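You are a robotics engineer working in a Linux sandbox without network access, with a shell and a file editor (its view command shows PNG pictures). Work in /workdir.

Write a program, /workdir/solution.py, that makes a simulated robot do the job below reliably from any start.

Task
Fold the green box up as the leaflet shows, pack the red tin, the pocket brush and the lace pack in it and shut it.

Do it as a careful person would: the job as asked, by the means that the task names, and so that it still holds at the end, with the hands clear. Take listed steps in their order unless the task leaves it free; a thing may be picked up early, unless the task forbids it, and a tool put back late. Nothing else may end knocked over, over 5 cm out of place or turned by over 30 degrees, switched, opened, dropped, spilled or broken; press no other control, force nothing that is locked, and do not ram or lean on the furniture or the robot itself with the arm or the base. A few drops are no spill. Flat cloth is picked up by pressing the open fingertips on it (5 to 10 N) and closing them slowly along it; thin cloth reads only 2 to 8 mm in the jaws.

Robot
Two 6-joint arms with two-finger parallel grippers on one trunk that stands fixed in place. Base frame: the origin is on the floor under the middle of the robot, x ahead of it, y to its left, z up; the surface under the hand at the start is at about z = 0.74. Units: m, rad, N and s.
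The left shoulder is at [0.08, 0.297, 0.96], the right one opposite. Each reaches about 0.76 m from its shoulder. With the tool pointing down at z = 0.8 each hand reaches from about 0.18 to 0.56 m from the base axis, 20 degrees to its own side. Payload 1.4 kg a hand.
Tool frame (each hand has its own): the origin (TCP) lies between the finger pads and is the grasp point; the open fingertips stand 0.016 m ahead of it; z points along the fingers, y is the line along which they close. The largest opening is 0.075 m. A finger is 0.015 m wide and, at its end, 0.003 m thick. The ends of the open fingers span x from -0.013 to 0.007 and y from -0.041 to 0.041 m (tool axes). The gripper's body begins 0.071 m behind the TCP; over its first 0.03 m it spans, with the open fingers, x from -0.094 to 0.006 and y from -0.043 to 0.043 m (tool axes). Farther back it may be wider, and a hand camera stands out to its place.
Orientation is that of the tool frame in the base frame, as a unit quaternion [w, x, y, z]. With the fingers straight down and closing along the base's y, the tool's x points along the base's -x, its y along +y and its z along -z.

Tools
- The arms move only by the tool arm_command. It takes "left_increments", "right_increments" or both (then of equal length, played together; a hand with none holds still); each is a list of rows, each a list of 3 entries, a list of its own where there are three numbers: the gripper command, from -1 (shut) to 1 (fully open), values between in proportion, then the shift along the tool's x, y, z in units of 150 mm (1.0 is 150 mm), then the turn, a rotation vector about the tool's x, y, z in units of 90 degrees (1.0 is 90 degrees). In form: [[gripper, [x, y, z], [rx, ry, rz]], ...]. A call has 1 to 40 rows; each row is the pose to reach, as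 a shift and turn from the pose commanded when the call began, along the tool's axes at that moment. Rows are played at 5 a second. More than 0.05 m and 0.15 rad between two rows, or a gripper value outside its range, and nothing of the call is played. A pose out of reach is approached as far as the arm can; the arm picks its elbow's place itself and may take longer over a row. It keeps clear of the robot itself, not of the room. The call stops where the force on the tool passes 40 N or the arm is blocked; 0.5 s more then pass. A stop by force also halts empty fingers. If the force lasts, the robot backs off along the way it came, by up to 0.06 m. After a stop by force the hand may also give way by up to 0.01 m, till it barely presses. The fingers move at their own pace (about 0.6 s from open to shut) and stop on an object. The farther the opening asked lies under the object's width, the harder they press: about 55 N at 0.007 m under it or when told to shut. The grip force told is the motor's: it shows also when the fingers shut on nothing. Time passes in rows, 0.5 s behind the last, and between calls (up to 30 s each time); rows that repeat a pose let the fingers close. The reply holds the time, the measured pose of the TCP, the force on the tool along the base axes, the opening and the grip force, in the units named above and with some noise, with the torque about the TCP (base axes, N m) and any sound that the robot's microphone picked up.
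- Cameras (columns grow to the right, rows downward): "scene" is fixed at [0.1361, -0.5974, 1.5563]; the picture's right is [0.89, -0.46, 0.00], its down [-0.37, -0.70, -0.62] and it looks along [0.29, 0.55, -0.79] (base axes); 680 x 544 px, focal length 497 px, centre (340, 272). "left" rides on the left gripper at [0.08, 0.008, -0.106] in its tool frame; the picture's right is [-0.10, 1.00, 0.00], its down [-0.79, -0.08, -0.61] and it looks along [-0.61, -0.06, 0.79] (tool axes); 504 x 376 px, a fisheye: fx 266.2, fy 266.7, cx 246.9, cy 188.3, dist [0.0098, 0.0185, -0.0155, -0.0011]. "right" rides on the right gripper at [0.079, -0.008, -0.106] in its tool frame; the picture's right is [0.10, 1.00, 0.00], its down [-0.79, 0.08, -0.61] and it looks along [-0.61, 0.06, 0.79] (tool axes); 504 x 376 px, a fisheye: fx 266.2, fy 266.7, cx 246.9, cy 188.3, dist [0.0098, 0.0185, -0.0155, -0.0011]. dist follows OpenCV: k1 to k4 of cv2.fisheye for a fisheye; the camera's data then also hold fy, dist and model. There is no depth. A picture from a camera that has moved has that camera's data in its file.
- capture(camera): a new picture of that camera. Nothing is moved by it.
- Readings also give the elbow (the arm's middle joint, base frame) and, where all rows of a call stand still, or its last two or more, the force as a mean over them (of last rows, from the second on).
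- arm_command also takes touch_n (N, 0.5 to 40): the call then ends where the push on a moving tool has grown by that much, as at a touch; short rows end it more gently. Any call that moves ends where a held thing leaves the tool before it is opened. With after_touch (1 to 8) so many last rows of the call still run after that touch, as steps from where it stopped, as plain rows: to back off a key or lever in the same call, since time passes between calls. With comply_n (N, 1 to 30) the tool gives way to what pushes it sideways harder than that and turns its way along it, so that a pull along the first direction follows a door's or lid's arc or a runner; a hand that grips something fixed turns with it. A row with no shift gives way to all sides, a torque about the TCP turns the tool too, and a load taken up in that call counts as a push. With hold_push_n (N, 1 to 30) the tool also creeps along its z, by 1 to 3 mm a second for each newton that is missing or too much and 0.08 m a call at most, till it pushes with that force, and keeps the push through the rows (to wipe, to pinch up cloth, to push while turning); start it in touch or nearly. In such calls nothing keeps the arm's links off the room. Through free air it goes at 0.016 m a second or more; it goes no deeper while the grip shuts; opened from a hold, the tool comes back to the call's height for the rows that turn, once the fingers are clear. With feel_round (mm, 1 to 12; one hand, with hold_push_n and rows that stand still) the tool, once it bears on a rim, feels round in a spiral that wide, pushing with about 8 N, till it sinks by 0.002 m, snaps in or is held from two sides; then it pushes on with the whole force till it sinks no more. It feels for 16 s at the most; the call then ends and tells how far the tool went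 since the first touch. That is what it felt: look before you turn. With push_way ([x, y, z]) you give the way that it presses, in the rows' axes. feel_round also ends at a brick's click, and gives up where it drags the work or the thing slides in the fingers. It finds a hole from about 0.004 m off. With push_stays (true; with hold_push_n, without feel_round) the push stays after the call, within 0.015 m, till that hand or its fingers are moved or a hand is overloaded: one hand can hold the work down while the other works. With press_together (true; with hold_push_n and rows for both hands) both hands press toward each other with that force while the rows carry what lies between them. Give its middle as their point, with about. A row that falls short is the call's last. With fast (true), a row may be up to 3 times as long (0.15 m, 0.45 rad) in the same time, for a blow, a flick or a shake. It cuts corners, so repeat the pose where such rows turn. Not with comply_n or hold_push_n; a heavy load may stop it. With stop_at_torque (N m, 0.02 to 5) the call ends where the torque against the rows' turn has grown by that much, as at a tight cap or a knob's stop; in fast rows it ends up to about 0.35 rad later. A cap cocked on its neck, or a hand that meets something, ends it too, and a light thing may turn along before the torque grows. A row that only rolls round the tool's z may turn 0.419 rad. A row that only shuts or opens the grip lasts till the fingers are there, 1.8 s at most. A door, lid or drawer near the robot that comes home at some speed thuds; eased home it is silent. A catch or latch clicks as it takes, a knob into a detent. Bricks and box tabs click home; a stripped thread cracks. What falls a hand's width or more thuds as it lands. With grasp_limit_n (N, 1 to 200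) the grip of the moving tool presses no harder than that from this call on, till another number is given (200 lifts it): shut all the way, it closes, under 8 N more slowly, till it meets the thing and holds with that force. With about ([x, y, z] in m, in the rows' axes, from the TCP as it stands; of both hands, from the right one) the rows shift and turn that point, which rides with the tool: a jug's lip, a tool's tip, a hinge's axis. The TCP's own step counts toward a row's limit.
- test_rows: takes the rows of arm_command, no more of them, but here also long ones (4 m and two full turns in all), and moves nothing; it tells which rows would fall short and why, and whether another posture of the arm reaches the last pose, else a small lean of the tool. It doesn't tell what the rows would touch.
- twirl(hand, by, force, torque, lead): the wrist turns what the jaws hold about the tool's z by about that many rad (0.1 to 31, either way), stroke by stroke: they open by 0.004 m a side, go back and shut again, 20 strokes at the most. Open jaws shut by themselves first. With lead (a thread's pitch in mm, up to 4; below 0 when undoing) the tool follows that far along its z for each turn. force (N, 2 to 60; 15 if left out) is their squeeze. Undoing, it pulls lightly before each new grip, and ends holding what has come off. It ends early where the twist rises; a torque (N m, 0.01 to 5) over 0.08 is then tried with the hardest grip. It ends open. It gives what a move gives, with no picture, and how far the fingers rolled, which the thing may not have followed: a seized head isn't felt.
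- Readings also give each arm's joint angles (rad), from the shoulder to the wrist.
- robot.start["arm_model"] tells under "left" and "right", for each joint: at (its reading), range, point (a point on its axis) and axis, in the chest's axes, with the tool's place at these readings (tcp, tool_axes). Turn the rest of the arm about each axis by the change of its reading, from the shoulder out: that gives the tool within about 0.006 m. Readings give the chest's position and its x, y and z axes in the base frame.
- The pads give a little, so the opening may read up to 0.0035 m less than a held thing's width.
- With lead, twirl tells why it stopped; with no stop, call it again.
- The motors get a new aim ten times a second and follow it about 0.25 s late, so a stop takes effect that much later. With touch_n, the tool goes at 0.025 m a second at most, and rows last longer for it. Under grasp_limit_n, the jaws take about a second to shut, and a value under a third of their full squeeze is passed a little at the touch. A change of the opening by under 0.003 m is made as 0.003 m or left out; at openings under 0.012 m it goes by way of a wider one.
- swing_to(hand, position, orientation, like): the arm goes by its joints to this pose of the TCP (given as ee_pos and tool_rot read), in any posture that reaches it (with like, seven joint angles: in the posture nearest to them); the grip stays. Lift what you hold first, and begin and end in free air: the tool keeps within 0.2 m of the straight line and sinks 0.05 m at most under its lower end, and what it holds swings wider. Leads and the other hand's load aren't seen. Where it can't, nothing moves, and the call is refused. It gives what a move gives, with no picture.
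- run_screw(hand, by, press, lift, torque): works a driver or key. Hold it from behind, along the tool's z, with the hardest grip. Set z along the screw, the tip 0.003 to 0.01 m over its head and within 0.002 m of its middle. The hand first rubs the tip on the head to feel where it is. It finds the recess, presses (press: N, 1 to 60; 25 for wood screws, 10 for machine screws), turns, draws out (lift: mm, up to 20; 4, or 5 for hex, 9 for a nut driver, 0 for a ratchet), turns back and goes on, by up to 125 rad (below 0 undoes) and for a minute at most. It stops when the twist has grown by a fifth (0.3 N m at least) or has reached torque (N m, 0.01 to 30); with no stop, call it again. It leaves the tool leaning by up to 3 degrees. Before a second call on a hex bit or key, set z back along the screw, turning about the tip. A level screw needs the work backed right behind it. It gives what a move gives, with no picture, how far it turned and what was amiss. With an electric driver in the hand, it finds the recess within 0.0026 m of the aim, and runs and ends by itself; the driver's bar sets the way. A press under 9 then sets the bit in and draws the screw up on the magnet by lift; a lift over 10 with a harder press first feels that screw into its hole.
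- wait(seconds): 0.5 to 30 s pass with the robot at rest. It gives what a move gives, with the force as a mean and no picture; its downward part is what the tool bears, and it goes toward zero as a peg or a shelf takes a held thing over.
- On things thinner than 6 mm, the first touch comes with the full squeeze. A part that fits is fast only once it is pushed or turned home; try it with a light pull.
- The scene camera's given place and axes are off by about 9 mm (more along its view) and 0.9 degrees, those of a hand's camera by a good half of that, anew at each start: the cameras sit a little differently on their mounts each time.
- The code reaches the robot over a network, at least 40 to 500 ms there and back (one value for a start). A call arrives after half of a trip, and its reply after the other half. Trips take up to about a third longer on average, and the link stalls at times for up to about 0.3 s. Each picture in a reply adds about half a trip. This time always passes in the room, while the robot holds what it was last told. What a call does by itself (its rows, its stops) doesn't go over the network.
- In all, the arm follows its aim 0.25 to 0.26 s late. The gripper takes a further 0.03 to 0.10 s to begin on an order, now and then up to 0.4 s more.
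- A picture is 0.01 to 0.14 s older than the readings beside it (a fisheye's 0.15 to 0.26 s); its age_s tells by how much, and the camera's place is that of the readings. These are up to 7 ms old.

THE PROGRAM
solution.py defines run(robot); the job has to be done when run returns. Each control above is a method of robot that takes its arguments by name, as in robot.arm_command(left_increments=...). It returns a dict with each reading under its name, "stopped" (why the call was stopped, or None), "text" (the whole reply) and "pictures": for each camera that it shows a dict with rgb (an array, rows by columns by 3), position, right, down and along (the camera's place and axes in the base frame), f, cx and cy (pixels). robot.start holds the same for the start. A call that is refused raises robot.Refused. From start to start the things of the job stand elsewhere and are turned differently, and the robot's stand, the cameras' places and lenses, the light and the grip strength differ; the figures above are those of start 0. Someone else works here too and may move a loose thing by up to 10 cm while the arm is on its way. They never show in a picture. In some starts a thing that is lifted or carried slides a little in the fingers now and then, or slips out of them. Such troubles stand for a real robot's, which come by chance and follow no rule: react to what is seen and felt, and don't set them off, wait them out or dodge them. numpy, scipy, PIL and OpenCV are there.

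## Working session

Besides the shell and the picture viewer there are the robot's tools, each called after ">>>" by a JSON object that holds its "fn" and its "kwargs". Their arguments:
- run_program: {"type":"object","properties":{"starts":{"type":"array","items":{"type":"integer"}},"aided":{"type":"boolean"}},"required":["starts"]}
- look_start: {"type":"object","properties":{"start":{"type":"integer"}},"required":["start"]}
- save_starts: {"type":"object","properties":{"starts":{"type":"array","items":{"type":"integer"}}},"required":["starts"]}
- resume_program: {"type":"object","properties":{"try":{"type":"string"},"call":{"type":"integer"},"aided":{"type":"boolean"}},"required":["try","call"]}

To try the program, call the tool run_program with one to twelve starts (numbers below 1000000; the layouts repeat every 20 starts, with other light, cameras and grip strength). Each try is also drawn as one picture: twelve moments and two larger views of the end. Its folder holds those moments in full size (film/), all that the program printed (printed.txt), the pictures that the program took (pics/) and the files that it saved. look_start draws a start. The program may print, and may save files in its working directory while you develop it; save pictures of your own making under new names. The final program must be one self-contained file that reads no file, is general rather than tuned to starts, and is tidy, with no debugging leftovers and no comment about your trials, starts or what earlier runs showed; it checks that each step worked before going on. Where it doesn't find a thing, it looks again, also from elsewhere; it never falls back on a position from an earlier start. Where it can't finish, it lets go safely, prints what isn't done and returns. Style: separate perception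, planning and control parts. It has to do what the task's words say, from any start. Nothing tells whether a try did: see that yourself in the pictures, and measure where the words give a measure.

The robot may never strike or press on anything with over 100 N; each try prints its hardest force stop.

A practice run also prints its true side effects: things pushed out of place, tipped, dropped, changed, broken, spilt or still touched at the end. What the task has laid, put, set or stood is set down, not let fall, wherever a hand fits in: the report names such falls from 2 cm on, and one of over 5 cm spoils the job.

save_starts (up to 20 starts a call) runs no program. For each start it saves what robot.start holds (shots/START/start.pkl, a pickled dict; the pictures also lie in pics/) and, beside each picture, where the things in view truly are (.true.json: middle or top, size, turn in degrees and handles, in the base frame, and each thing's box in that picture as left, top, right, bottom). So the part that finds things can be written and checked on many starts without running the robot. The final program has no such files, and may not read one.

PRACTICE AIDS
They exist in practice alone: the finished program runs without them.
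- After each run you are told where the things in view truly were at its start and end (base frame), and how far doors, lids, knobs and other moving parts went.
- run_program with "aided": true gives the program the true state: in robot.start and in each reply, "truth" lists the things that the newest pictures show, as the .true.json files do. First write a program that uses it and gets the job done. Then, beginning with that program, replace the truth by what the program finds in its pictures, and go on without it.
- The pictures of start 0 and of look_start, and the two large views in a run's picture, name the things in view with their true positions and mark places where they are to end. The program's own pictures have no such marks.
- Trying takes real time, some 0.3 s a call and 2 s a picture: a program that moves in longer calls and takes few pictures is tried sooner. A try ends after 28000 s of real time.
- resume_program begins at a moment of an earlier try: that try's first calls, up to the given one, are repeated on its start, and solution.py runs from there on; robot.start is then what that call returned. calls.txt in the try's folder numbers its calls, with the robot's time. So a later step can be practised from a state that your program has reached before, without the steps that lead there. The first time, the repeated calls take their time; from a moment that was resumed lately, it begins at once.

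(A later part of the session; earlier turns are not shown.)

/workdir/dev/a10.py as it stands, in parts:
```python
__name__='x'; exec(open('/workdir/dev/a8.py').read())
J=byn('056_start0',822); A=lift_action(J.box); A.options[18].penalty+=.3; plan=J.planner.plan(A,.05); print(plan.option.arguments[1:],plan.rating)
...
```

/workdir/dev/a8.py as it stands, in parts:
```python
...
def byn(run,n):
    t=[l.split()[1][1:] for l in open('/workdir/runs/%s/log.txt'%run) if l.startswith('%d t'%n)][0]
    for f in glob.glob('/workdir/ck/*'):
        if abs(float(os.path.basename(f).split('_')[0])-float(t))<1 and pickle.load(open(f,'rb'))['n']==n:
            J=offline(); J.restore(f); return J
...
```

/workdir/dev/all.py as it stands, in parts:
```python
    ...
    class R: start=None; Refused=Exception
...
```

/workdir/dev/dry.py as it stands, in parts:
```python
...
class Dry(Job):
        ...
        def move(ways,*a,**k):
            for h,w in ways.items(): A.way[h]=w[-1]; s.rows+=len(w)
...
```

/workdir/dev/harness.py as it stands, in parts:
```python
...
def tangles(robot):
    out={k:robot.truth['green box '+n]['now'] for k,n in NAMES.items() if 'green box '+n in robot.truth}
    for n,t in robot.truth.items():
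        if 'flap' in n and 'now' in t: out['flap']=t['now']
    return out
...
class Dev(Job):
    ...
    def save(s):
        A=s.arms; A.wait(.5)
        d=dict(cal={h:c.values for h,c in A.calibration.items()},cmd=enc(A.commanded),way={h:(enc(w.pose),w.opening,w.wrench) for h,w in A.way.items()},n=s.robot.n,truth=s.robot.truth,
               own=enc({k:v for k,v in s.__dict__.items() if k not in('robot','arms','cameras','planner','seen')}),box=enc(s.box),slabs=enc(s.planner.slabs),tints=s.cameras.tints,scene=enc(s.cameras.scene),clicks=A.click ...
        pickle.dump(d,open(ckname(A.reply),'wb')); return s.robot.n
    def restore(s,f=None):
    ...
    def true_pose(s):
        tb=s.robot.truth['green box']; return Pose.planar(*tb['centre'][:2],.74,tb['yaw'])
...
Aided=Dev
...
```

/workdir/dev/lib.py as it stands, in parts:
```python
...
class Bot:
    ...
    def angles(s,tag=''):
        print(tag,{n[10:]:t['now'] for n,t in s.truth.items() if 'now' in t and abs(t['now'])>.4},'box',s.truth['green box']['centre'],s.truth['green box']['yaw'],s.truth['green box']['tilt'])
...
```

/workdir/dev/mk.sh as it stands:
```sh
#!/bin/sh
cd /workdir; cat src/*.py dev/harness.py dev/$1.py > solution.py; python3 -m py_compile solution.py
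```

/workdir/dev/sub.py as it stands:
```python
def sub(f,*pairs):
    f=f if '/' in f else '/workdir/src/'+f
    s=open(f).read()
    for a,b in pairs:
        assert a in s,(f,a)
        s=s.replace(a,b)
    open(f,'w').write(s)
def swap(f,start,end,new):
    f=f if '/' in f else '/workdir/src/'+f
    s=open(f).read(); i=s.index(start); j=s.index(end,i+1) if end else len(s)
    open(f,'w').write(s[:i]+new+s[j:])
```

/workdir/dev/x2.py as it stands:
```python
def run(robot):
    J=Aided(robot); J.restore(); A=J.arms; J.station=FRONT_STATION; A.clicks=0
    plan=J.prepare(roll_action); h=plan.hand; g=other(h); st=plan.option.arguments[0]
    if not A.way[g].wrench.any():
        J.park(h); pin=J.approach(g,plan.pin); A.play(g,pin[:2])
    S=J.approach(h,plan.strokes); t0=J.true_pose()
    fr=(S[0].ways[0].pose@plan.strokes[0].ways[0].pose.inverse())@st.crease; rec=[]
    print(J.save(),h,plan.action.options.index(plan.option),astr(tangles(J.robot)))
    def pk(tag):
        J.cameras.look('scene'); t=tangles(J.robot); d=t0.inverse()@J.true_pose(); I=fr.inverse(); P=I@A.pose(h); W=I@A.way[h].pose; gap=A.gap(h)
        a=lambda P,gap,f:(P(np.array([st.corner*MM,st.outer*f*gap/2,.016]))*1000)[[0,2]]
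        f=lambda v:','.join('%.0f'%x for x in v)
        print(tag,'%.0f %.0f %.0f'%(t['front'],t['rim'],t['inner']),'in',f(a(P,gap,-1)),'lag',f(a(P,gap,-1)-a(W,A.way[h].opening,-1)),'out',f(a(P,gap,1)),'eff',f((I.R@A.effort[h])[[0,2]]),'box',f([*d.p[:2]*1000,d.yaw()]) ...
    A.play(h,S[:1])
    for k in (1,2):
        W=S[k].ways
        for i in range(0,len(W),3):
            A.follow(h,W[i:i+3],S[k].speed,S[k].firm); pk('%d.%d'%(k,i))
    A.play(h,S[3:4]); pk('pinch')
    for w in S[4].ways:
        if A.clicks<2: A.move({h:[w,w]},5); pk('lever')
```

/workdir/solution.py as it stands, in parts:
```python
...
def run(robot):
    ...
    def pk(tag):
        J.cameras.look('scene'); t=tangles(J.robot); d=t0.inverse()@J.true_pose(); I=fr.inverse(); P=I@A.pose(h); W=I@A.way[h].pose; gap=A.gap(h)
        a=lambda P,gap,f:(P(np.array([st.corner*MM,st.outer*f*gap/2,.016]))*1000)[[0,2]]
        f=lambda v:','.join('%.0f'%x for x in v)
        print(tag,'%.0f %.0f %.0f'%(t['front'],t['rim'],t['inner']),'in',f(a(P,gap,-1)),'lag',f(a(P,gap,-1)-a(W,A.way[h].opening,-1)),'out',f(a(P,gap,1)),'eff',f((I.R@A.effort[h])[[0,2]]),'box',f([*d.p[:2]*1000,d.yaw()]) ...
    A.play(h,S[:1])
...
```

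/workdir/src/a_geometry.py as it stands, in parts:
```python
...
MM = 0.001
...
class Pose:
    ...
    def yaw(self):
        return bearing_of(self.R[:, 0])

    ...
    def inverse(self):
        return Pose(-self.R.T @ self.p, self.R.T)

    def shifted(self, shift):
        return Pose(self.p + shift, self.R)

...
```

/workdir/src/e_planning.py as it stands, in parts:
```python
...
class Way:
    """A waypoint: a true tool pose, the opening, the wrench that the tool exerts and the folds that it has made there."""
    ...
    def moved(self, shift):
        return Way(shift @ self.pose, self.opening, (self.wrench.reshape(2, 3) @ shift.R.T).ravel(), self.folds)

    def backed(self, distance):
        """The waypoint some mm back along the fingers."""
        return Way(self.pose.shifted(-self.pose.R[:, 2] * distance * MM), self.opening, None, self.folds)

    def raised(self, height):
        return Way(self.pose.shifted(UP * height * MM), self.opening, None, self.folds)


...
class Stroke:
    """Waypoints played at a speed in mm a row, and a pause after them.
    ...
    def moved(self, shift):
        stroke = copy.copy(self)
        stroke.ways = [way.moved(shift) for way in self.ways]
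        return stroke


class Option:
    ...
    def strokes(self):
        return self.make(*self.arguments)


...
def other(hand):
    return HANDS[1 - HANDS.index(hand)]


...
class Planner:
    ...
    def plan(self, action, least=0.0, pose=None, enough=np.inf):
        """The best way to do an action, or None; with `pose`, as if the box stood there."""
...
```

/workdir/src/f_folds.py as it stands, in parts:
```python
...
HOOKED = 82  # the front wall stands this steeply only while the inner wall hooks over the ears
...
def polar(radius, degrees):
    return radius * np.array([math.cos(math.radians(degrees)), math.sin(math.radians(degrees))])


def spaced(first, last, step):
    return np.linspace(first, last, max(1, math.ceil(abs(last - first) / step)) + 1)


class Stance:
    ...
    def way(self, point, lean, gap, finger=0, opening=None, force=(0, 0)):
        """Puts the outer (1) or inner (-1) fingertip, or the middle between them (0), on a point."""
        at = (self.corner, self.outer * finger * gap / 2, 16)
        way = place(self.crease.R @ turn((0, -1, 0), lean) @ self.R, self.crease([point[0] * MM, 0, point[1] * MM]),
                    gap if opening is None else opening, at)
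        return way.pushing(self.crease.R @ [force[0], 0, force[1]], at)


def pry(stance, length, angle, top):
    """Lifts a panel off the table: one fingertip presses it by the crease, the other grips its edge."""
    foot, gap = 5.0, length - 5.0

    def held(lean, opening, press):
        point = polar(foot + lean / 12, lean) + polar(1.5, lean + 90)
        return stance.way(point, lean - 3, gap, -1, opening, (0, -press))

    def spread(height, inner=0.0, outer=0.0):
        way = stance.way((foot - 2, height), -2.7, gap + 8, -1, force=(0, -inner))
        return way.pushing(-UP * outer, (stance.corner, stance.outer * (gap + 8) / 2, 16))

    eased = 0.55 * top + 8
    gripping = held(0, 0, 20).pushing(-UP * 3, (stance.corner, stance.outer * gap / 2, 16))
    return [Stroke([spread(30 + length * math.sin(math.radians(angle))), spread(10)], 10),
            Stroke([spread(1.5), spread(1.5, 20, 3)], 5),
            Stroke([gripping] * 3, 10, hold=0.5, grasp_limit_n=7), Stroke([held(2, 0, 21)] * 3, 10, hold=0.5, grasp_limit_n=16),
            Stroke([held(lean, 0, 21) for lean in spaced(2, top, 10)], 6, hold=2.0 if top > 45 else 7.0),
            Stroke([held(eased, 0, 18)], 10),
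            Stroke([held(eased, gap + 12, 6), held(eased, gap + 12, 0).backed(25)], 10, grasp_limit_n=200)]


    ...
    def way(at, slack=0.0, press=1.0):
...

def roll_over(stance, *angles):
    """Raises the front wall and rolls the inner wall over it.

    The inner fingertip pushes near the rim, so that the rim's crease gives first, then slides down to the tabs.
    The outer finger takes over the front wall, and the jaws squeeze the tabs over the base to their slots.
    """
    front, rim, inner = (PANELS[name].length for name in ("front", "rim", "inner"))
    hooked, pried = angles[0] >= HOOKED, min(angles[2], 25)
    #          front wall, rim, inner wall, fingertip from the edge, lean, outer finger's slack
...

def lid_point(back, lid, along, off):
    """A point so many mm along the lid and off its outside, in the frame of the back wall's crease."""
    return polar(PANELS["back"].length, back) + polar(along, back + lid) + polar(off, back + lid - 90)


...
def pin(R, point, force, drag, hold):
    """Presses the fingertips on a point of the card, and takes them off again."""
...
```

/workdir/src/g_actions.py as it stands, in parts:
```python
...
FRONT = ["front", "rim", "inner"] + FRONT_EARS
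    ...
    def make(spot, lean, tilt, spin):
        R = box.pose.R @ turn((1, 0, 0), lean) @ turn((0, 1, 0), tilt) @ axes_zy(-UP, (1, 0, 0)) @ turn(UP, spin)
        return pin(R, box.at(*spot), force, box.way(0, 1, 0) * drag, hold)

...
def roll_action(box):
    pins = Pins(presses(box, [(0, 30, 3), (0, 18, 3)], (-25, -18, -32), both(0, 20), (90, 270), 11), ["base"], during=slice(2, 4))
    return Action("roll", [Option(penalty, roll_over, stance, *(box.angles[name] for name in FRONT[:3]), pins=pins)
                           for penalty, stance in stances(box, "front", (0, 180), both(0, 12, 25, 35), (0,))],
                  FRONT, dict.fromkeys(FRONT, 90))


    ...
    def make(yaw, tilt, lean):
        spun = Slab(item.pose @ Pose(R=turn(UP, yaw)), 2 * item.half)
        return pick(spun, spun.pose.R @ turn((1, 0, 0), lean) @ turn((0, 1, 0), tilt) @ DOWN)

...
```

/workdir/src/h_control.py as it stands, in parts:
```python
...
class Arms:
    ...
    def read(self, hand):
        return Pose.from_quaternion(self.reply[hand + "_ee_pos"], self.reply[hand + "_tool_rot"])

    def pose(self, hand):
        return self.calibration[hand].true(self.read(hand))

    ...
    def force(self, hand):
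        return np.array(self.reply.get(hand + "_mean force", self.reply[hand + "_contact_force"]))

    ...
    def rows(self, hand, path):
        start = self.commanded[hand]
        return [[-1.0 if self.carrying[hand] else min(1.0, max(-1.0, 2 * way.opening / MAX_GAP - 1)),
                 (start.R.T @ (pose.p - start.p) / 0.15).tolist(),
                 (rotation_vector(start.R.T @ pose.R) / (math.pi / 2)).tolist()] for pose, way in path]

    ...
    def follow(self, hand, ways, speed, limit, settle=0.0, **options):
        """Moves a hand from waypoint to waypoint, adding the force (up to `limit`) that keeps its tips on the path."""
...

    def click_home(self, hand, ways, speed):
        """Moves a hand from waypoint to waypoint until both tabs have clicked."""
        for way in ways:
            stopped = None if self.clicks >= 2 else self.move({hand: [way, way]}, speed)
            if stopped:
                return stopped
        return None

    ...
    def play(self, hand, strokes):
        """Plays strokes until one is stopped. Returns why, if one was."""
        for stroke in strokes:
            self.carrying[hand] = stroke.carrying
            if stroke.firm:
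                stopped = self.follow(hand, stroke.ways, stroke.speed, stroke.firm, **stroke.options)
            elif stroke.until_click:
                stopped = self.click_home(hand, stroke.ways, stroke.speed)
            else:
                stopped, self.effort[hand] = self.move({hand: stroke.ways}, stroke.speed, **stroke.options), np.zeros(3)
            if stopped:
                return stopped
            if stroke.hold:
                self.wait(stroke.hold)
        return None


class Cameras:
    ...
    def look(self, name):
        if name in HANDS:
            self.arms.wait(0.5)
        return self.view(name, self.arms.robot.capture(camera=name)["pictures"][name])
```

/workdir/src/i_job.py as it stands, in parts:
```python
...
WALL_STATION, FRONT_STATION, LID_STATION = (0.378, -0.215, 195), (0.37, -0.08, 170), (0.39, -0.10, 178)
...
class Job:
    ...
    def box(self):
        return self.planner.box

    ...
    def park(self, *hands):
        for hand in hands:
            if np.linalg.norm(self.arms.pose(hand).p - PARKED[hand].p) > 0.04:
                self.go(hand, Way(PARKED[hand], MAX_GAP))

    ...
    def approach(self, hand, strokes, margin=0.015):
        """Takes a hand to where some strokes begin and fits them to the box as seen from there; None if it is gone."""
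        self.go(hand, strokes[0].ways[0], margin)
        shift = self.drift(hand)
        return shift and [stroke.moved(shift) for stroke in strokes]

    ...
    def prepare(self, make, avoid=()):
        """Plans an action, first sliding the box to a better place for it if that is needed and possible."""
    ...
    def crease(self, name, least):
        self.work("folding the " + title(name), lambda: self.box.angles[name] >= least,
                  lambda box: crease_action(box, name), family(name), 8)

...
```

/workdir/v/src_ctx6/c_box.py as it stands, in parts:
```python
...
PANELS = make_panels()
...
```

```bash
cd /workdir && python3 - <<'EOF'
exec(open('dev/sub.py').read())
swap('f_folds.py','def roll_over','def lid_point','''def front_point(up, over, down, along):
    """A point on the outside of the inner wall, so many mm from its crease, in the frame of the front wall's crease."""
    slope = up + over + down
    return (polar(PANELS["front"].length, up) + polar(PANELS["rim"].length, up + over) + polar(along, slope)
            + polar(3, slope - 90))


def on_inner(stance, up, over, down, inset, lean, slack):
    """Puts the inner fingertip on the inner wall, `inset` mm from its edge, the outer one `slack` mm off the front wall."""
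    slope, across = max(up + over + down, 105 + lean), polar(1, lean)
    edge = front_point(up, over, down, PANELS["inner"].length) - polar(3, up + over + down - 90)
    tip = edge - polar(inset, slope) + polar(3, slope - 90) + polar(2.1, lean - 45)
    gap = (polar(PANELS["front"].length, up) + polar(1.5, up - 90) - tip) @ across + slack
    return stance.way(tip, lean, float(np.clip(min(gap, (tip[1] - 8) / max(-across[1], 0.01)), 0, 75)), -1)


def through(make, stance, *stages):
    """Waypoints made from rows of values, and from those between the rows."""
    columns = np.array(stages, float).T
    return [make(stance, *(np.interp(at, range(len(stages)), column) for column in columns))
            for at in spaced(0, len(stages) - 1, 0.34)]


def raise_front(stance, pried):
    """The inner fingertip raises the front wall by the inner wall; then the outer one presses the rim's crease over."""
    def on_rim(stance, over, down, lean, gap, force):
        tip = front_point(90, over, down, 5) + polar(2.1, lean - 135)
        return stance.way(tip, lean, gap, 1, force=polar(force, min(over + down + 175, 262)))

    rising = through(on_inner, stance, (0, 0, pried, 18, -30, -75), (35, 6, pried + 8, 18, -30, -5),
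                     (65, 8, pried + 12, 18, -30, -5), (90, 10, 35, 16, -30, -7), (90, 12, 45, 15, -30, -10))
    before = Way(rising[0].pose.shifted(stance.crease.R[:, 0] * 10 * MM), 0.0)
    return [Stroke([before.raised(35), before]), Stroke(rising, 8, firm=8),
            Stroke(through(on_rim, stance, (15, 45, -30, 35, 3), (50, 42, -22, 32, 8), (88, 35, -8, 29, 10)), 4, hold=2.0, firm=10,
                   settle=1.0),
            Stroke([stance.way((-38, 63), 3, gap, -1) for gap in (29, 46)], 5)]


def push_front(stance, angle):
    """The outer finger stands up a front wall that has sprung back, the inner one reaching over it."""
    def behind(up, off=0.0):
        return stance.way(polar(PANELS["front"].length, up) - polar(11, max(up, 60)) + polar(2 + off, up - 90), -30, 70, 1)

    return [Stroke([behind(angle, 12).backed(35), behind(angle, 12)]),
            Stroke([behind(up) for up in spaced(angle, 90, 10)], 6, firm=6),
            Stroke([stance.way((1.5, 48), lean, gap, 1) for lean, gap in ((-25, 52), (-12, 44), (-4, 42))], 5, firm=6)]


def roll_over(stance, front, rim, inner):
    """Raises the front wall, rolls the inner wall down behind the ears, and squeezes its tabs over the base to their slots."""
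    def pinch(gap):
        return stance.way((-0.5, 15), 3, gap, 1, gap if gap > 10 else 0)

    def lever(lean, couple, press):
        held = stance.way(np.array([-3.5, PANELS["front"].length]) + polar(43, lean - 90), lean, 9.8, 1, 0, (0, -press))
        held.wrench[3:] += stance.crease.R @ [0, -couple, 0]
        return held

    rolling = through(on_inner, stance, (90, 82, 30, 22, 0, 3), (90, 90, 42, 18, 0, 0), (90, 90, 50, 12, 2, 0),
                      (90, 90, 62, 11, 3, 0), (90, 88, 74, 11, 3, 0))
    if front >= HOOKED:
        before = on_inner(stance, 90, 90, 42, 18, 0, 8)
        rising, rolling = [Stroke([before.raised(50), before])], rolling[4:]
    else:
        rising = raise_front(stance, min(inner, 25)) if front < 25 else push_front(stance, front)
    free = stance.way((-3.4, 19), 0, 30)
    return [*rising, Stroke(rolling, 5, firm=10), Stroke([pinch(gap) for gap in (19, 15, 9.8, 9.8, 9.8, 9.8)], 5),
            Stroke([lever(*step) for step in ((3, 1, 14), (5, 1.8, 16), (8, 2.4, 18), (12, 2.6, 18), (14, 2.8, 18))], 5,
                   until_click=True),
            Stroke([lever(3, 0, 0)] + [free] * 3 + [free.backed(70)], 12)]


''')
sub('g_actions.py',('["base"], during=slice(2, 4))','["base"], during=slice(1, -2))'))
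sub('/workdir/dev/x2.py',('''    for k in (1,2):
        W=S[k].ways
        for i in range(0,len(W),3):
            A.follow(h,W[i:i+3],S[k].speed,S[k].firm); pk('%d.%d'%(k,i))
    A.play(h,S[3:4]); pk('pinch')
    for w in S[4].ways:''','''    for k in range(1,len(S)-2):
        W=S[k].ways; n=3 if k!=2 else 2
        if S[k].firm:
            for i in range(0,len(W),n):
                T=copy.copy(S[k]); T.ways=W[i:i+n]
                if i+n<len(W): T.hold=0; T.options={}
                A.play(h,[T]); pk('%d.%d'%(k,i))
        else: A.play(h,S[k:k+1]); pk(k)
    for w in S[-2].ways:'''))
EOF
sh dev/mk.sh x2; python3 - <<'EOF'
__name__='x'; exec(open('/workdir/dev/a8.py').read())
for r,n in (('057_start3',407),('057_start8',453)):
    J=byn(r,n); p=J.planner.plan(roll_action(J.box),.05); print(p and (p.hand,p.rating,p.option.penalty,p.action.options.index(p.option)))
EOF
```

```text
('left', 0.434030511674279, 0.0, 0)
('left', 0.6427587293041017, 0.0, 0)
```

>>> {"fn": "resume_program", "kwargs": {"try": "058_start3", "call": 416, "aided": true}}

```text
start 3: the program ran to its end; ended at 1184 s after 92 calls; force stops 0; side effects: wj box is still touched; wj box inner is still touched; picture: runs/060_start3/film.png
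truly, at the start (base frame, m): green box middle [0.519, -0.04, 0.741], turned 143.0 degrees; red tin middle [0.589, 0.328, 0.757], turned 96.0 degrees; green box inside top [0.518, -0.042, 0.743], turned 143.0 degrees; pocket brush middle [0.504, 0.319, 0.758], turned 96.0 degrees; lace pack middle [0.424, 0.311, 0.756], turned 96.0 degrees; green box right back ear middle [0.358, -0.054, 0.741], turned to 0.0 degrees (shut 90.0, open 0.0); green box right lid wing middle [0.3, -0.151, 0.741], turned to 0.0 degrees (shut 90.0, open 0.0); green box right side middle [0.423, 0.032, 0.741], turned to -0.0 degrees (shut 90.0, open 0.0); green box back wall middle [0.453, -0.129, 0.741], turned to -0.0 degrees (shut 90.0, open 0.0); green box lid middle [0.39, -0.213, 0.741], turned to 0.0 degrees (shut 90.0, open 0.0); green box right front ear middle [0.488, 0.118, 0.741], turned to -0.0 degrees (shut 90.0, open 0.0); green box lid flap middle [0.329, -0.294, 0.741], turned to 0.0 degrees (shut 90.0, open 0.0); green box front wall middle [0.586, 0.048, 0.741], turned to -0.0 degrees (shut 90.0, open 0.0); green box left lid wing middle [0.475, -0.282, 0.741], turned to 0.0 degrees (shut 90.0, open 0.0); green box left back ear middle [0.551, -0.199, 0.741], turned to 0.0 degrees (shut 90.0, open 0.0); green box wall top middle [0.605, 0.074, 0.741], turned to -0.0 degrees (shut 90.0, open 0.0)
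truly, at the end (base frame, m): green box middle [0.383, -0.08, 0.741], turned -160.0 degrees; red tin middle [0.589, 0.328, 0.757], turned 96.0 degrees; green box inside top [0.384, -0.082, 0.743], turned -160.0 degrees; pocket brush middle [0.504, 0.319, 0.758], turned 96.0 degrees; lace pack middle [0.424, 0.311, 0.756], turned 96.0 degrees; green box inner wall middle [0.341, 0.036, 0.765], turned to 102.2 degrees (shut 90.0, open 0.0); green box front wall middle [0.345, 0.024, 0.741], turned to -0.1 degrees (shut 90.0, open 0.0); green box wall top middle [0.334, 0.054, 0.743], turned to 35.7 degrees (shut 90.0, open 0.0); green box right front ear middle [0.298, -0.027, 0.77], turned to 87.4 degrees (shut 90.0, open 0.0); green box left front ear middle [0.414, 0.016, 0.77], turned to 87.4 degrees (shut 90.0, open 0.0); green box right back ear middle [0.353, -0.176, 0.77], turned to 87.7 degrees (shut 90.0, open 0.0); green box left back ear middle [0.468, -0.133, 0.77], turned to 89.3 degrees (shut 90.0, open 0.0); green box back wall middle [0.421, -0.184, 0.741], turned to 0.0 degrees (shut 90.0, open 0.0); green box right side middle [0.298, -0.111, 0.771], turned to 91.4 degrees (shut 90.0, open 0.0); green box left side middle [0.469, -0.049, 0.771], turned to 91.4 degrees (shut 90.0, open 0.0); green box lid middle [0.458, -0.283, 0.741], turned to -0.0 degrees (shut 90.0, open 0.0)
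truly, parts that move: green box right back ear turns from 90 (shut) to 0 (open) degrees: 0 at the start, 0 to 87.8 on the way, 87.7 at the end; green box right lid wing turns from 90 (shut) to 0 (open) degrees: 0 at the start, 0 to 0.2 on the way, 0.2 at the end; green box right side turns from 90 (shut) to 0 (open) degrees: -0 at the start, -0 to 91.8 on the way, 91.4 at the end; green box back wall turns from 90 (shut) to 0 (open) degrees: -0 at the start, -0.3 to 0.1 on the way, 0 at the end; green box lid turns from 90 (shut) to 0 (open) degrees: 0 at the start, 0 to 0.2 on the way, -0 at the end; green box right front ear turns from 90 (shut) to 0 (open) degrees: -0 at the start, -0 to 90.2 on the way, 87.4 at the end; green box lid flap turns from 90 (shut) to 0 (open) degrees: 0 at the start, 0 to 0 on the way, 0 at the end; green box front wall turns from 90 (shut) to 0 (open) degrees: -0 at the start, -0.1 to 90.5 on the way, -0.1 at the end
nearest ck /workdir/ck/1029.3_0.303_0.103_0.788_0.379_-0.133_0.753.pkl
442 left 0 in16 s+90 fe+88 be+88 s-90 fe-89 be-89
1.0 10 7 26 in 102,41 lag 7,-7 out 102,41 eff -2,0 box 0,0,-0 c0
1.3 48 11 38 in 38,94 lag -2,4 out 48,88 eff -2,-0 box 0,0,-0 c0
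1.6 84 8 32 in -15,101 lag -4,5 out 12,85 eff -2,-1 box 0,0,-0 c0
1.9 90 12 39 in -34,92 lag -2,2 out -4,74 eff -1,-2 box 0,0,-0 c0
1.12 90 12 40 in -35,91 lag -1,4 out -5,74 eff -1,-3 box 0,0,-0 c0
2.0 90 15 46 in -39,85 lag 0,1 out -9,69 eff -1,-3 box 0,0,-0 c0
2.2 90 22 46 in -39,79 lag 3,3 out -10,67 eff -3,-5 box 0,0,-0 c0
2.4 90 86 35 in -50,63 lag -7,-3 out -20,56 eff -3,-5 box 0,0,-0 c0
2.6 79 79 34 in -45,62 lag -2,1 out -14,58 eff 5,8 box 0,0,-0 c0
3 49 72 30 in -39,65 lag -1,2 out 7,67 eff 0,0 box 0,0,-0 c0
4.0 46 84 34 in -35,55 lag 2,17 out 5,55 eff -2,-10 box 0,0,-0 c0
4.3 46 84 34 in -33,53 lag 3,25 out 5,54 eff -2,-10 box 0,0,-0 c0
4.6 46 85 34 in -30,52 lag 2,32 out 5,54 eff -2,-10 box 0,0,-0 c0
4.9 45 86 33 in -22,51 lag 3,36 out 6,53 eff -1,-10 box 0,0,-0 c0
4.12 45 86 33 in -19,51 lag 3,36 out 6,53 eff -1,-10 box 0,0,-0 c0
5 -0 96 34 in 20,41 lag 25,26 out 26,42 eff 0,0 box 0,0,-0 c0
lever -0 93 37 in 22,39 lag 28,24 out 28,40 eff 0,0 box 0,0,-0 c0
lever -0 90 42 in 23,36 lag 27,21 out 29,37 eff 0,0 box 0,0,-0 c0
lever -0 88 46 in 24,35 lag 26,20 out 30,36 eff 0,0 box 0,0,-0 c0
lever -0 84 53 in 24,33 lag 24,18 out 30,35 eff 0,0 box 0,0,-0 c0
lever -0 40 98 in 27,31 lag 25,16 out 33,33 eff 0,0 box 0,0,-0 c0
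```

```bash
cd /workdir && python3 - <<'EOF'
exec(open('dev/sub.py').read())
swap('f_folds.py','def front_point','def through','''def on_inner(stance, up, over, down, inset, lean, slack):
    """Puts the inner fingertip on the inner wall, `inset` mm from its edge, the outer one `slack` mm off the front wall."""
    top, slope, across = polar(PANELS["front"].length, up), up + over + down, polar(1, lean)
    edge = top + polar(PANELS["rim"].length, up + over) + polar(PANELS["inner"].length, slope)
    slope = max(slope, 105 + lean)
    tip = edge - polar(inset, slope) + polar(3, slope - 90) + polar(2.1, lean - 45)
    gap = (top + polar(1.5, up - 90) - tip) @ across + slack
    return stance.way(tip, lean, float(np.clip(min(gap, (tip[1] - 8) / max(-across[1], 0.01)), 0, 75)), -1)


''')
swap('f_folds.py','def raise_front','def push_front','''def raise_front(stance, pried):
    """Raises the front wall by the inner wall's edge, then anew from close by the rim, so that the rim's crease gives."""
    rising = through(on_inner, stance, (0, 0, pried, 18, -30, -75), (35, 6, pried + 8, 18, -30, -75),
                     (65, 8, pried + 12, 18, -30, -75), (88, 8, 33, 17, -30, -75))
    outward = stance.crease.R[:, 0] * MM
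    again = through(on_inner, stance, (32, 0, 20, 50, -30, 10), (60, 2, 22, 50, -30, 15), (90, 5, 25, 50, -25, 20))
    before, off, anew = (Way(way.pose.shifted(outward * 12), way.opening) for way in (rising[0], rising[3], again[0]))
    return [Stroke([before.raised(35), before]), Stroke(rising, 8, hold=3.0, firm=8), Stroke(rising[-3:3:-2] + [off, anew]),
            Stroke(again, 8, firm=8),
            Stroke(through(on_inner, stance, (90, 15, 36, 50, -22, 18), (90, 50, 40, 50, -12, 14), (90, 84, 35, 48, -5, 8)), 4,
                   firm=15, settle=1.5)]


''')
sub('f_folds.py',('''(90, 82, 30, 22, 0, 3), (90, 90, 42, 18, 0, 0),''','''(90, 86, 34, 36, -2, 3), (90, 90, 42, 18, 0, 0),'''))
EOF
sh dev/mk.sh x2; python3 - <<'EOF'
__name__='x'; exec(open('/workdir/dev/a8.py').read())
for r,n in (('057_start3',407),('057_start8',453)):
    J=byn(r,n); p=J.planner.plan(roll_action(J.box),.05); print(p and (p.hand,p.rating,p.option.penalty,p.action.options.index(p.option)))
EOF
grep -n "" runs/058_start3/log.txt runs/060_start3/log.txt | cut -c1-200; sed -n 408,425p runs/058_start3/calls.txt | cut -c1-100
```

```text
('left', 0.434030511674279, 0.0, 0)
('left', 0.9006750649754239, 0.0, 0)
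runs/058_start3/log.txt:1:  ! 459 arm_command stopped in row 1 (left hand): the held thing left the tool; the commanded pose is now the measured one
runs/060_start3/log.txt:1:433 t1090 o43 drag r r1.00 p0.01#0 ~6: s+90 | v3 0.86 at (395,-65,203) d [6 3] 0.6
408 1016.1 s arm_command
409 1017.4 s wait
410 1017.6 s capture
411 1019.6 s arm_command
412 1022.4 s arm_command
413 1026.4 s arm_command
414 1027.7 s wait
415 1027.9 s capture
416 1029.3 s wait
417 1031.1 s arm_command
418 1031.3 s capture
419 1032.7 s arm_command
420 1034.4 s arm_command
421 1036.2 s arm_command
422 1036.4 s capture
423 1038.3 s arm_command
424 1039.8 s arm_command
425 1040.9 s arm_command
```

```bash
cd /workdir && sed -i 's/plan=J.prepare(roll_action);/plan=J.planner.plan(roll_action(J.box),.05) if any(w.wrench.any() for w in A.way.values()) else J.prepare(roll_action);/; s/n=3 if k!=2 else 2/n={1:5,4:2}.get(k,3)/' dev/x2.py && sh dev/mk.sh x2
```

```text
(no output)
```

>>> {"fn": "resume_program", "kwargs": {"try": "058_start3", "call": 416, "aided": true}}

```text
start 3: the program ran to its end; ended at 1120 s after 75 calls; force stops 0; side effects: wj box is still touched; wj box front is still touched; wj box inner is still touched; picture: runs/061_start3/film.png
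truly, at the start (base frame, m): green box middle [0.519, -0.04, 0.741], turned 143.0 degrees; red tin middle [0.589, 0.328, 0.757], turned 96.0 degrees; green box inside top [0.518, -0.042, 0.743], turned 143.0 degrees; pocket brush middle [0.504, 0.319, 0.758], turned 96.0 degrees; lace pack middle [0.424, 0.311, 0.756], turned 96.0 degrees; green box right back ear middle [0.358, -0.054, 0.741], turned to 0.0 degrees (shut 90.0, open 0.0); green box right lid wing middle [0.3, -0.151, 0.741], turned to 0.0 degrees (shut 90.0, open 0.0); green box right side middle [0.423, 0.032, 0.741], turned to -0.0 degrees (shut 90.0, open 0.0); green box back wall middle [0.453, -0.129, 0.741], turned to -0.0 degrees (shut 90.0, open 0.0); green box lid middle [0.39, -0.213, 0.741], turned to 0.0 degrees (shut 90.0, open 0.0); green box right front ear middle [0.488, 0.118, 0.741], turned to -0.0 degrees (shut 90.0, open 0.0); green box lid flap middle [0.329, -0.294, 0.741], turned to 0.0 degrees (shut 90.0, open 0.0); green box front wall middle [0.586, 0.048, 0.741], turned to -0.0 degrees (shut 90.0, open 0.0); green box left lid wing middle [0.475, -0.282, 0.741], turned to 0.0 degrees (shut 90.0, open 0.0); green box left back ear middle [0.551, -0.199, 0.741], turned to 0.0 degrees (shut 90.0, open 0.0); green box wall top middle [0.605, 0.074, 0.741], turned to -0.0 degrees (shut 90.0, open 0.0)
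truly, at the end (base frame, m): green box middle [0.378, -0.102, 0.741], turned -161.0 degrees; red tin middle [0.589, 0.328, 0.757], turned 96.0 degrees; green box inside top [0.378, -0.104, 0.743], turned -161.0 degrees; pocket brush middle [0.504, 0.319, 0.758], turned 96.0 degrees; lace pack middle [0.424, 0.311, 0.756], turned 96.0 degrees; green box front wall middle [0.351, -0.025, 0.771], turned to 90.5 degrees (shut 90.0, open 0.0); green box inner wall middle [0.354, -0.031, 0.772], turned to 97.9 degrees (shut 90.0, open 0.0); green box wall top middle [0.353, -0.029, 0.8], turned to 82.6 degrees (shut 90.0, open 0.0); green box left front ear middle [0.411, -0.008, 0.77], turned to 90.0 degrees (shut 90.0, open 0.0); green box right front ear middle [0.294, -0.048, 0.77], turned to 89.9 degrees (shut 90.0, open 0.0); green box right back ear middle [0.345, -0.197, 0.77], turned to 87.8 degrees (shut 90.0, open 0.0); green box left back ear middle [0.462, -0.156, 0.77], turned to 89.3 degrees (shut 90.0, open 0.0); green box back wall middle [0.414, -0.207, 0.741], turned to 0.0 degrees (shut 90.0, open 0.0); green box right side middle [0.292, -0.132, 0.771], turned to 91.3 degrees (shut 90.0, open 0.0); green box left side middle [0.464, -0.073, 0.771], turned to 90.1 degrees (shut 90.0, open 0.0); green box lid middle [0.448, -0.307, 0.742], turned to -0.0 degrees (shut 90.0, open 0.0)
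truly, parts that move: green box right back ear turns from 90 (shut) to 0 (open) degrees: 0 at the start, 0 to 87.8 on the way, 87.8 at the end; green box right lid wing turns from 90 (shut) to 0 (open) degrees: 0 at the start, 0 to 0 on the way, 0 at the end; green box right side turns from 90 (shut) to 0 (open) degrees: -0 at the start, -0 to 91.8 on the way, 91.3 at the end; green box back wall turns from 90 (shut) to 0 (open) degrees: -0 at the start, -0 to -0 on the way, 0 at the end; green box lid turns from 90 (shut) to 0 (open) degrees: 0 at the start, 0 to 0 on the way, -0 at the end; green box right front ear turns from 90 (shut) to 0 (open) degrees: -0 at the start, -0 to 97.7 on the way, 89.9 at the end; green box lid flap turns from 90 (shut) to 0 (open) degrees: 0 at the start, 0 to 0 on the way, 0 at the end; green box front wall turns from 90 (shut) to 0 (open) degrees: -0 at the start, -0 to 90.7 on the way, 90.5 at the end
nearest ck /workdir/ck/1029.3_0.303_0.103_0.788_0.379_-0.133_0.753.pkl
420 left 0 in16 s+92 fe+88 be+88 s-90 fe-89 be-89
1.0 36 12 39 in 54,85 lag -3,4 out 54,85 eff -3,0 box 0,0,-0 c0
1.5 88 7 30 in -21,96 lag -1,1 out -21,96 eff -2,-1 box 0,0,-0 c0
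2 48 1 20 in 92,28 lag 0,0 out 92,28 eff 0,0 box 0,0,-0 c0
3.0 50 1 20 in 48,51 lag 0,-2 out 57,46 eff 0,1 box 0,0,-0 c0
3.3 77 1 20 in 15,70 lag 3,1 out 35,60 eff -1,-0 box 0,0,-0 c0
3.6 90 1 20 in -1,72 lag -1,2 out 24,60 eff -1,-1 box 0,0,-0 c0
4.0 90 5 21 in -3,71 lag 4,3 out 23,62 eff -3,-4 box 0,0,-0 c0
4.2 90 11 28 in -6,70 lag 5,6 out 21,64 eff -6,-8 box 0,0,-0 c0
4.4 91 51 32 in -13,63 lag 0,5 out 10,60 eff -7,-12 box 0,1,-0 c0
4.6 85 81 34 in -18,56 lag -4,-0 out 6,53 eff 1,-4 box 0,1,-0 c0
5.0 90 97 34 in -32,39 lag 1,-0 out 3,38 eff -0,-5 box 0,1,-0 c0
5.3 90 98 39 in -37,28 lag -1,1 out 1,29 eff 0,-4 box 0,0,-0 c0
5.6 90 98 48 in -33,22 lag -2,1 out 1,23 eff 1,-5 box 0,0,-0 c0
5.9 90 98 61 in -26,13 lag -1,-3 out 2,14 eff 1,-3 box 0,0,-0 c0
5.12 90 96 64 in -24,13 lag -2,-2 out 2,14 eff 2,-2 box 0,0,-0 c0
6 90 68 112 in -11,15 lag -5,0 out -2,15 eff 0,0 box -1,1,-0 c0
lever 90 68 112 in -8,12 lag -2,-2 out 1,13 eff 0,0 box -1,1,-0 c0
lever 90 70 110 in -7,11 lag -2,-3 out 3,12 eff 0,0 box -1,1,-0 c0
lever 90 75 105 in -6,10 lag -4,-4 out 5,12 eff 0,0 box -1,1,-0 c0
lever 90 83 98 in -6,9 lag -7,-6 out 7,12 eff 0,0 box -1,1,-0 c2
```

```bash
cd /workdir && cat > dev/x2.py <<'EOF'
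GRIP=25
def run(robot):
    J=Aided(robot); J.restore(); A=J.arms; J.station=FRONT_STATION; A.clicks=0
    plan=J.planner.plan(roll_action(J.box),.05) if any(w.wrench.any() for w in A.way.values()) else J.prepare(roll_action); h=plan.hand; g=other(h); st=plan.option.arguments[0]
    if not hasattr(J,'sh'):
        if not A.way[g].wrench.any():
            J.park(h); pin=J.approach(g,plan.pin); A.play(g,pin[:2])
        S=J.approach(h,plan.strokes); J.sh=S[0].ways[0].pose@plan.strokes[0].ways[0].pose.inverse()
        A.play(h,S[:-3]); print('ck',J.save(),h,plan.action.options.index(plan.option))
    S=[s.moved(J.sh) for s in plan.strokes]; st.crease=fr=J.sh@st.crease; t0=J.true_pose()
    def pk(tag):
        J.cameras.look('scene'); t=tangles(J.robot); d=t0.inverse()@J.true_pose(); I=fr.inverse(); P=I@A.pose(h); W=I@A.way[h].pose; gap=A.gap(h)
        a=lambda P,gap,f:(P(np.array([st.corner*MM,st.outer*f*gap/2,.016]))*1000)[[0,2]]
        f=lambda v:','.join('%.0f'%x for x in v)
        print(tag,'%.0f %.0f %.0f'%(t['front'],t['rim'],t['inner']),'in',f(a(P,gap,-1)),'gap %.1f grip %.0f lean %.0f'%(gap*1000,A.reply[h+'_finger_force'],np.degrees(math.asin(P.R[0,2]))),'F',f(I.R@A.force(h)),'box',f([*d.p[:2]*1000,d.yaw(),J.robot.truth['green box'].get('tilt',0)]),'c%d'%A.clicks)
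    pk('rolled')
    S[-3].options['grasp_limit_n']=GRIP; A.play(h,S[-3:-2]); pk('pinch'); A.play(g,plan.pin[2:])
    def lever(lean, couple, press):
        gap=(9.8+43*math.sin(math.radians(lean)))/math.cos(math.radians(lean))
        held = st.way(np.array([1.5, 58]) + polar(43, lean - 90), lean, gap, 1, 0, (0, -press))
        held.wrench[3:] += st.crease.R @ [0, -couple, 0]
        return held
    for lean,c in ((0,0),(0,.7),(3,1),(6,1),(9,1),(12,1),(15,1),(18,1)):
        w=lever(lean,c*GRIP*.046,16); A.move({h:[w,w]},5); pk('lever %d'%lean)
    A.play(h,S[-1:]); pk('free')
EOF
sh dev/mk.sh x2
```

```text
(no output)
```

>>> {"fn": "resume_program", "kwargs": {"try": "058_start3", "call": 416, "aided": true}}

```text
start 3: the program ran to its end; ended at 1133 s after 73 calls; force stops 0; side effects: none; picture: runs/062_start3/film.png
truly, at the start (base frame, m): green box middle [0.519, -0.04, 0.741], turned 143.0 degrees; red tin middle [0.589, 0.328, 0.757], turned 96.0 degrees; green box inside top [0.518, -0.042, 0.743], turned 143.0 degrees; pocket brush middle [0.504, 0.319, 0.758], turned 96.0 degrees; lace pack middle [0.424, 0.311, 0.756], turned 96.0 degrees; green box right back ear middle [0.358, -0.054, 0.741], turned to 0.0 degrees (shut 90.0, open 0.0); green box right lid wing middle [0.3, -0.151, 0.741], turned to 0.0 degrees (shut 90.0, open 0.0); green box right side middle [0.423, 0.032, 0.741], turned to -0.0 degrees (shut 90.0, open 0.0); green box back wall middle [0.453, -0.129, 0.741], turned to -0.0 degrees (shut 90.0, open 0.0); green box lid middle [0.39, -0.213, 0.741], turned to 0.0 degrees (shut 90.0, open 0.0); green box right front ear middle [0.488, 0.118, 0.741], turned to -0.0 degrees (shut 90.0, open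 0.0); green box lid flap middle [0.329, -0.294, 0.741], turned to 0.0 degrees (shut 90.0, open 0.0); green box front wall middle [0.586, 0.048, 0.741], turned to -0.0 degrees (shut 90.0, open 0.0); green box left lid wing middle [0.475, -0.282, 0.741], turned to 0.0 degrees (shut 90.0, open 0.0); green box left back ear middle [0.551, -0.199, 0.741], turned to 0.0 degrees (shut 90.0, open 0.0); green box wall top middle [0.605, 0.074, 0.741], turned to -0.0 degrees (shut 90.0, open 0.0)
truly, at the end (base frame, m): green box middle [0.379, -0.102, 0.742], turned -161.0 degrees; red tin middle [0.589, 0.328, 0.757], turned 96.0 degrees; green box inside top [0.38, -0.104, 0.743], turned -161.0 degrees; pocket brush middle [0.504, 0.319, 0.758], turned 96.0 degrees; lace pack middle [0.424, 0.311, 0.756], turned 96.0 degrees; green box wall top middle [0.354, -0.028, 0.8], turned to 82.4 degrees (shut 90.0, open 0.0); green box right back ear middle [0.346, -0.197, 0.77], turned to 87.8 degrees (shut 90.0, open 0.0); green box inner wall middle [0.355, -0.031, 0.772], turned to 96.9 degrees (shut 90.0, open 0.0); green box front wall middle [0.353, -0.025, 0.771], turned to 89.6 degrees (shut 90.0, open 0.0); green box right side middle [0.293, -0.131, 0.771], turned to 91.3 degrees (shut 90.0, open 0.0); green box right front ear middle [0.296, -0.048, 0.77], turned to 89.6 degrees (shut 90.0, open 0.0); green box left front ear middle [0.413, -0.008, 0.771], turned to 89.6 degrees (shut 90.0, open 0.0); green box back wall middle [0.414, -0.207, 0.742], turned to -0.1 degrees (shut 90.0, open 0.0); green box left back ear middle [0.463, -0.157, 0.771], turned to 89.3 degrees (shut 90.0, open 0.0); green box left side middle [0.466, -0.073, 0.771], turned to 90.0 degrees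 (shut 90.0, open 0.0); green box lid middle [0.448, -0.307, 0.741], turned to 0.0 degrees (shut 90.0, open 0.0)
truly, parts that move: green box right back ear turns from 90 (shut) to 0 (open) degrees: 0 at the start, 0 to 87.8 on the way, 87.8 at the end; green box right lid wing turns from 90 (shut) to 0 (open) degrees: 0 at the start, 0 to 0 on the way, 0 at the end; green box right side turns from 90 (shut) to 0 (open) degrees: -0 at the start, -0 to 91.8 on the way, 91.3 at the end; green box back wall turns from 90 (shut) to 0 (open) degrees: -0 at the start, -0.2 to 0.1 on the way, -0.1 at the end; green box lid turns from 90 (shut) to 0 (open) degrees: 0 at the start, 0 to 0.1 on the way, 0 at the end; green box right front ear turns from 90 (shut) to 0 (open) degrees: -0 at the start, -0 to 96.5 on the way, 89.6 at the end; green box lid flap turns from 90 (shut) to 0 (open) degrees: 0 at the start, 0 to 0 on the way, 0 at the end; green box front wall turns from 90 (shut) to 0 (open) degrees: -0 at the start, -0 to 90.7 on the way, 89.6 at the end
nearest ck /workdir/ck/1029.3_0.303_0.103_0.788_0.379_-0.133_0.753.pkl
ck 467 left 0
rolled 89 86 79 in -21,10 gap 25.6 grip 1 lean 3 F -2,0,1 box 0,0,-0,0 c0
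pinch 90 70 110 in -8,12 gap 9.4 grip 21 lean 4 F -1,-0,-1 box 0,0,-0,0 c0
lever 0 90 72 108 in -8,9 gap 8.9 grip 20 lean 1 F -4,-0,15 box 0,0,-0,0 c0
lever 0 90 73 107 in -5,9 gap 8.9 grip 21 lean 1 F -2,1,12 box 0,0,-0,0 c0
lever 3 90 76 104 in -5,8 gap 9.2 grip 22 lean 4 F -1,1,13 box 0,0,-0,0 c0
lever 6 90 80 100 in -5,8 gap 10.8 grip 24 lean 6 F 1,2,15 box 0,0,-0,0 c2
lever 9 90 80 100 in -6,7 gap 13.1 grip 29 lean 9 F -1,1,15 box 0,0,-0,0 c2
lever 12 90 81 99 in -7,6 gap 15.1 grip 25 lean 12 F 2,2,16 box -1,0,-0,0 c2
lever 15 90 82 98 in -6,5 gap 18.1 grip 26 lean 15 F 8,4,14 box -1,0,-0,0 c2
lever 18 90 83 98 in -8,5 gap 20.5 grip 24 lean 17 F -1,-1,14 box -2,2,-1,0 c2
free 90 82 97 in -17,83 gap 30.2 grip 0 lean 1 F 1,0,-1 box -2,2,-0,0 c2
```

```bash
cd /workdir && python3 - <<'EOF'
exec(open('dev/sub.py').read())
swap('f_folds.py','def roll_over','def lid_point','''def click_tabs(stance):
    """Squeezes the tabs over the base to their slots, then leans the hand so that its inner finger draws them down into them."""
    def pinch(gap):
        return stance.way((0, 18), 2, gap, 1, gap if gap > 10 else 0)

    def lever(lean, squeeze, press=16):
        gap = (9.8 + 40 * math.sin(math.radians(lean))) / math.cos(math.radians(lean))
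        held = stance.way(np.array([1.5, PANELS["front"].length]) + polar(40, lean - 90), lean, gap, 1, 0, (0, -press))
        held.wrench[3:] += stance.crease.R @ [0, -44 * MM * squeeze, 0]
        return held

    free = stance.way((-3.4, 19), 0, 30)
    return [Stroke([pinch(gap) for gap in (19, 15, 9.8, 9.8, 9.8, 9.8)], 5, grasp_limit_n=30),
            Stroke([lever(0, 0), lever(0, 20), lever(3, 30), lever(5, 30), lever(7, 30)], 5, until_click=True),
            Stroke([lever(lean, 45) for lean in (8, 10, 12, 13)], 5, until_click=True, grasp_limit_n=45),
            Stroke([lever(5, 20, 8)] + [free] * 3 + [free.backed(70)], 12, grasp_limit_n=200)]


def roll_over(stance, front, inner):
    """Raises the front wall, rolls the inner wall down behind the ears and clicks its tabs home."""
    rolling = through(on_inner, stance, (90, 86, 34, 36, -2, 3), (90, 90, 42, 18, 0, 0), (90, 90, 50, 14, 2, 0),
                      (90, 90, 62, 14, 2, 0), (90, 88, 74, 14, 2, 0))
    if front >= HOOKED:
        before = on_inner(stance, 90, 90, 42, 18, 0, 8)
        rising, rolling = [Stroke([before.raised(50), before])], rolling[4:]
    else:
        rising = raise_front(stance, min(inner, 25)) if front < 25 else push_front(stance, front)
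    return [*rising, Stroke(rolling, 5, firm=10), *click_tabs(stance)]


''')
sub('g_actions.py',('during=slice(1, -2)','during=slice(1, -3)'),('*(box.angles[name] for name in FRONT[:3]), pins=pins','box.angles["front"], box.angles["inner"], pins=pins'))
sub('h_control.py',('def click_home(self, hand, ways, speed):','def click_home(self, hand, ways, speed, **options):'),('self.move({hand: [way, way]}, speed)','self.move({hand: [way, way]}, speed, **options)'),('self.click_home(hand, stroke.ways, stroke.speed)','self.click_home(hand, stroke.ways, stroke.speed, **stroke.options)'))
EOF
cat > dev/x2.py <<'EOF'
def run(robot):
    J=Aided(robot); J.restore(); A=J.arms; J.station=FRONT_STATION; A.clicks=0
    plan=J.prepare(roll_action); h=plan.hand; g=other(h); st=plan.option.arguments[0]
    J.park(h); pin=J.approach(g,plan.pin); A.play(g,pin[:2])
    S=J.approach(h,plan.strokes); J.sh=S[0].ways[0].pose@plan.strokes[0].ways[0].pose.inverse()
    print('ck',J.save(),h,plan.action.options.index(plan.option),'%.2f'%plan.rating)
    fr=J.sh@st.crease; t0=J.true_pose()
    def pk(tag):
        J.cameras.look('scene'); t=tangles(J.robot); d=t0.inverse()@J.true_pose(); I=fr.inverse(); P=I@A.pose(h); W=I@A.way[h].pose; gap=A.gap(h)
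        a=lambda P,gap,f:(P(np.array([st.corner*MM,st.outer*f*gap/2,.016]))*1000)[[0,2]]
        f=lambda v:','.join('%.0f'%x for x in v)
        print(tag,'%.0f %.0f %.0f'%(t['front'],t['rim'],t['inner']),'in',f(a(P,gap,-1)),'lag',f(a(P,gap,-1)-a(W,A.way[h].opening,-1)),'out',f(a(P,gap,1)),'box',f([*d.p[:2]*1000,d.yaw()]),'c%d'%A.clicks)
    for k,s in enumerate(S):
        if k==len(S)-3: A.play(g,pin[2:])
        if k==len(S)-5:
            T=copy.copy(s); T.ways=s.ways[:2]; s.ways=s.ways[2:]; A.play(h,[T]); pk('part')
        A.play(h,[s]); pk(k)
EOF
sh dev/mk.sh x2
```

```text
(no output)
```

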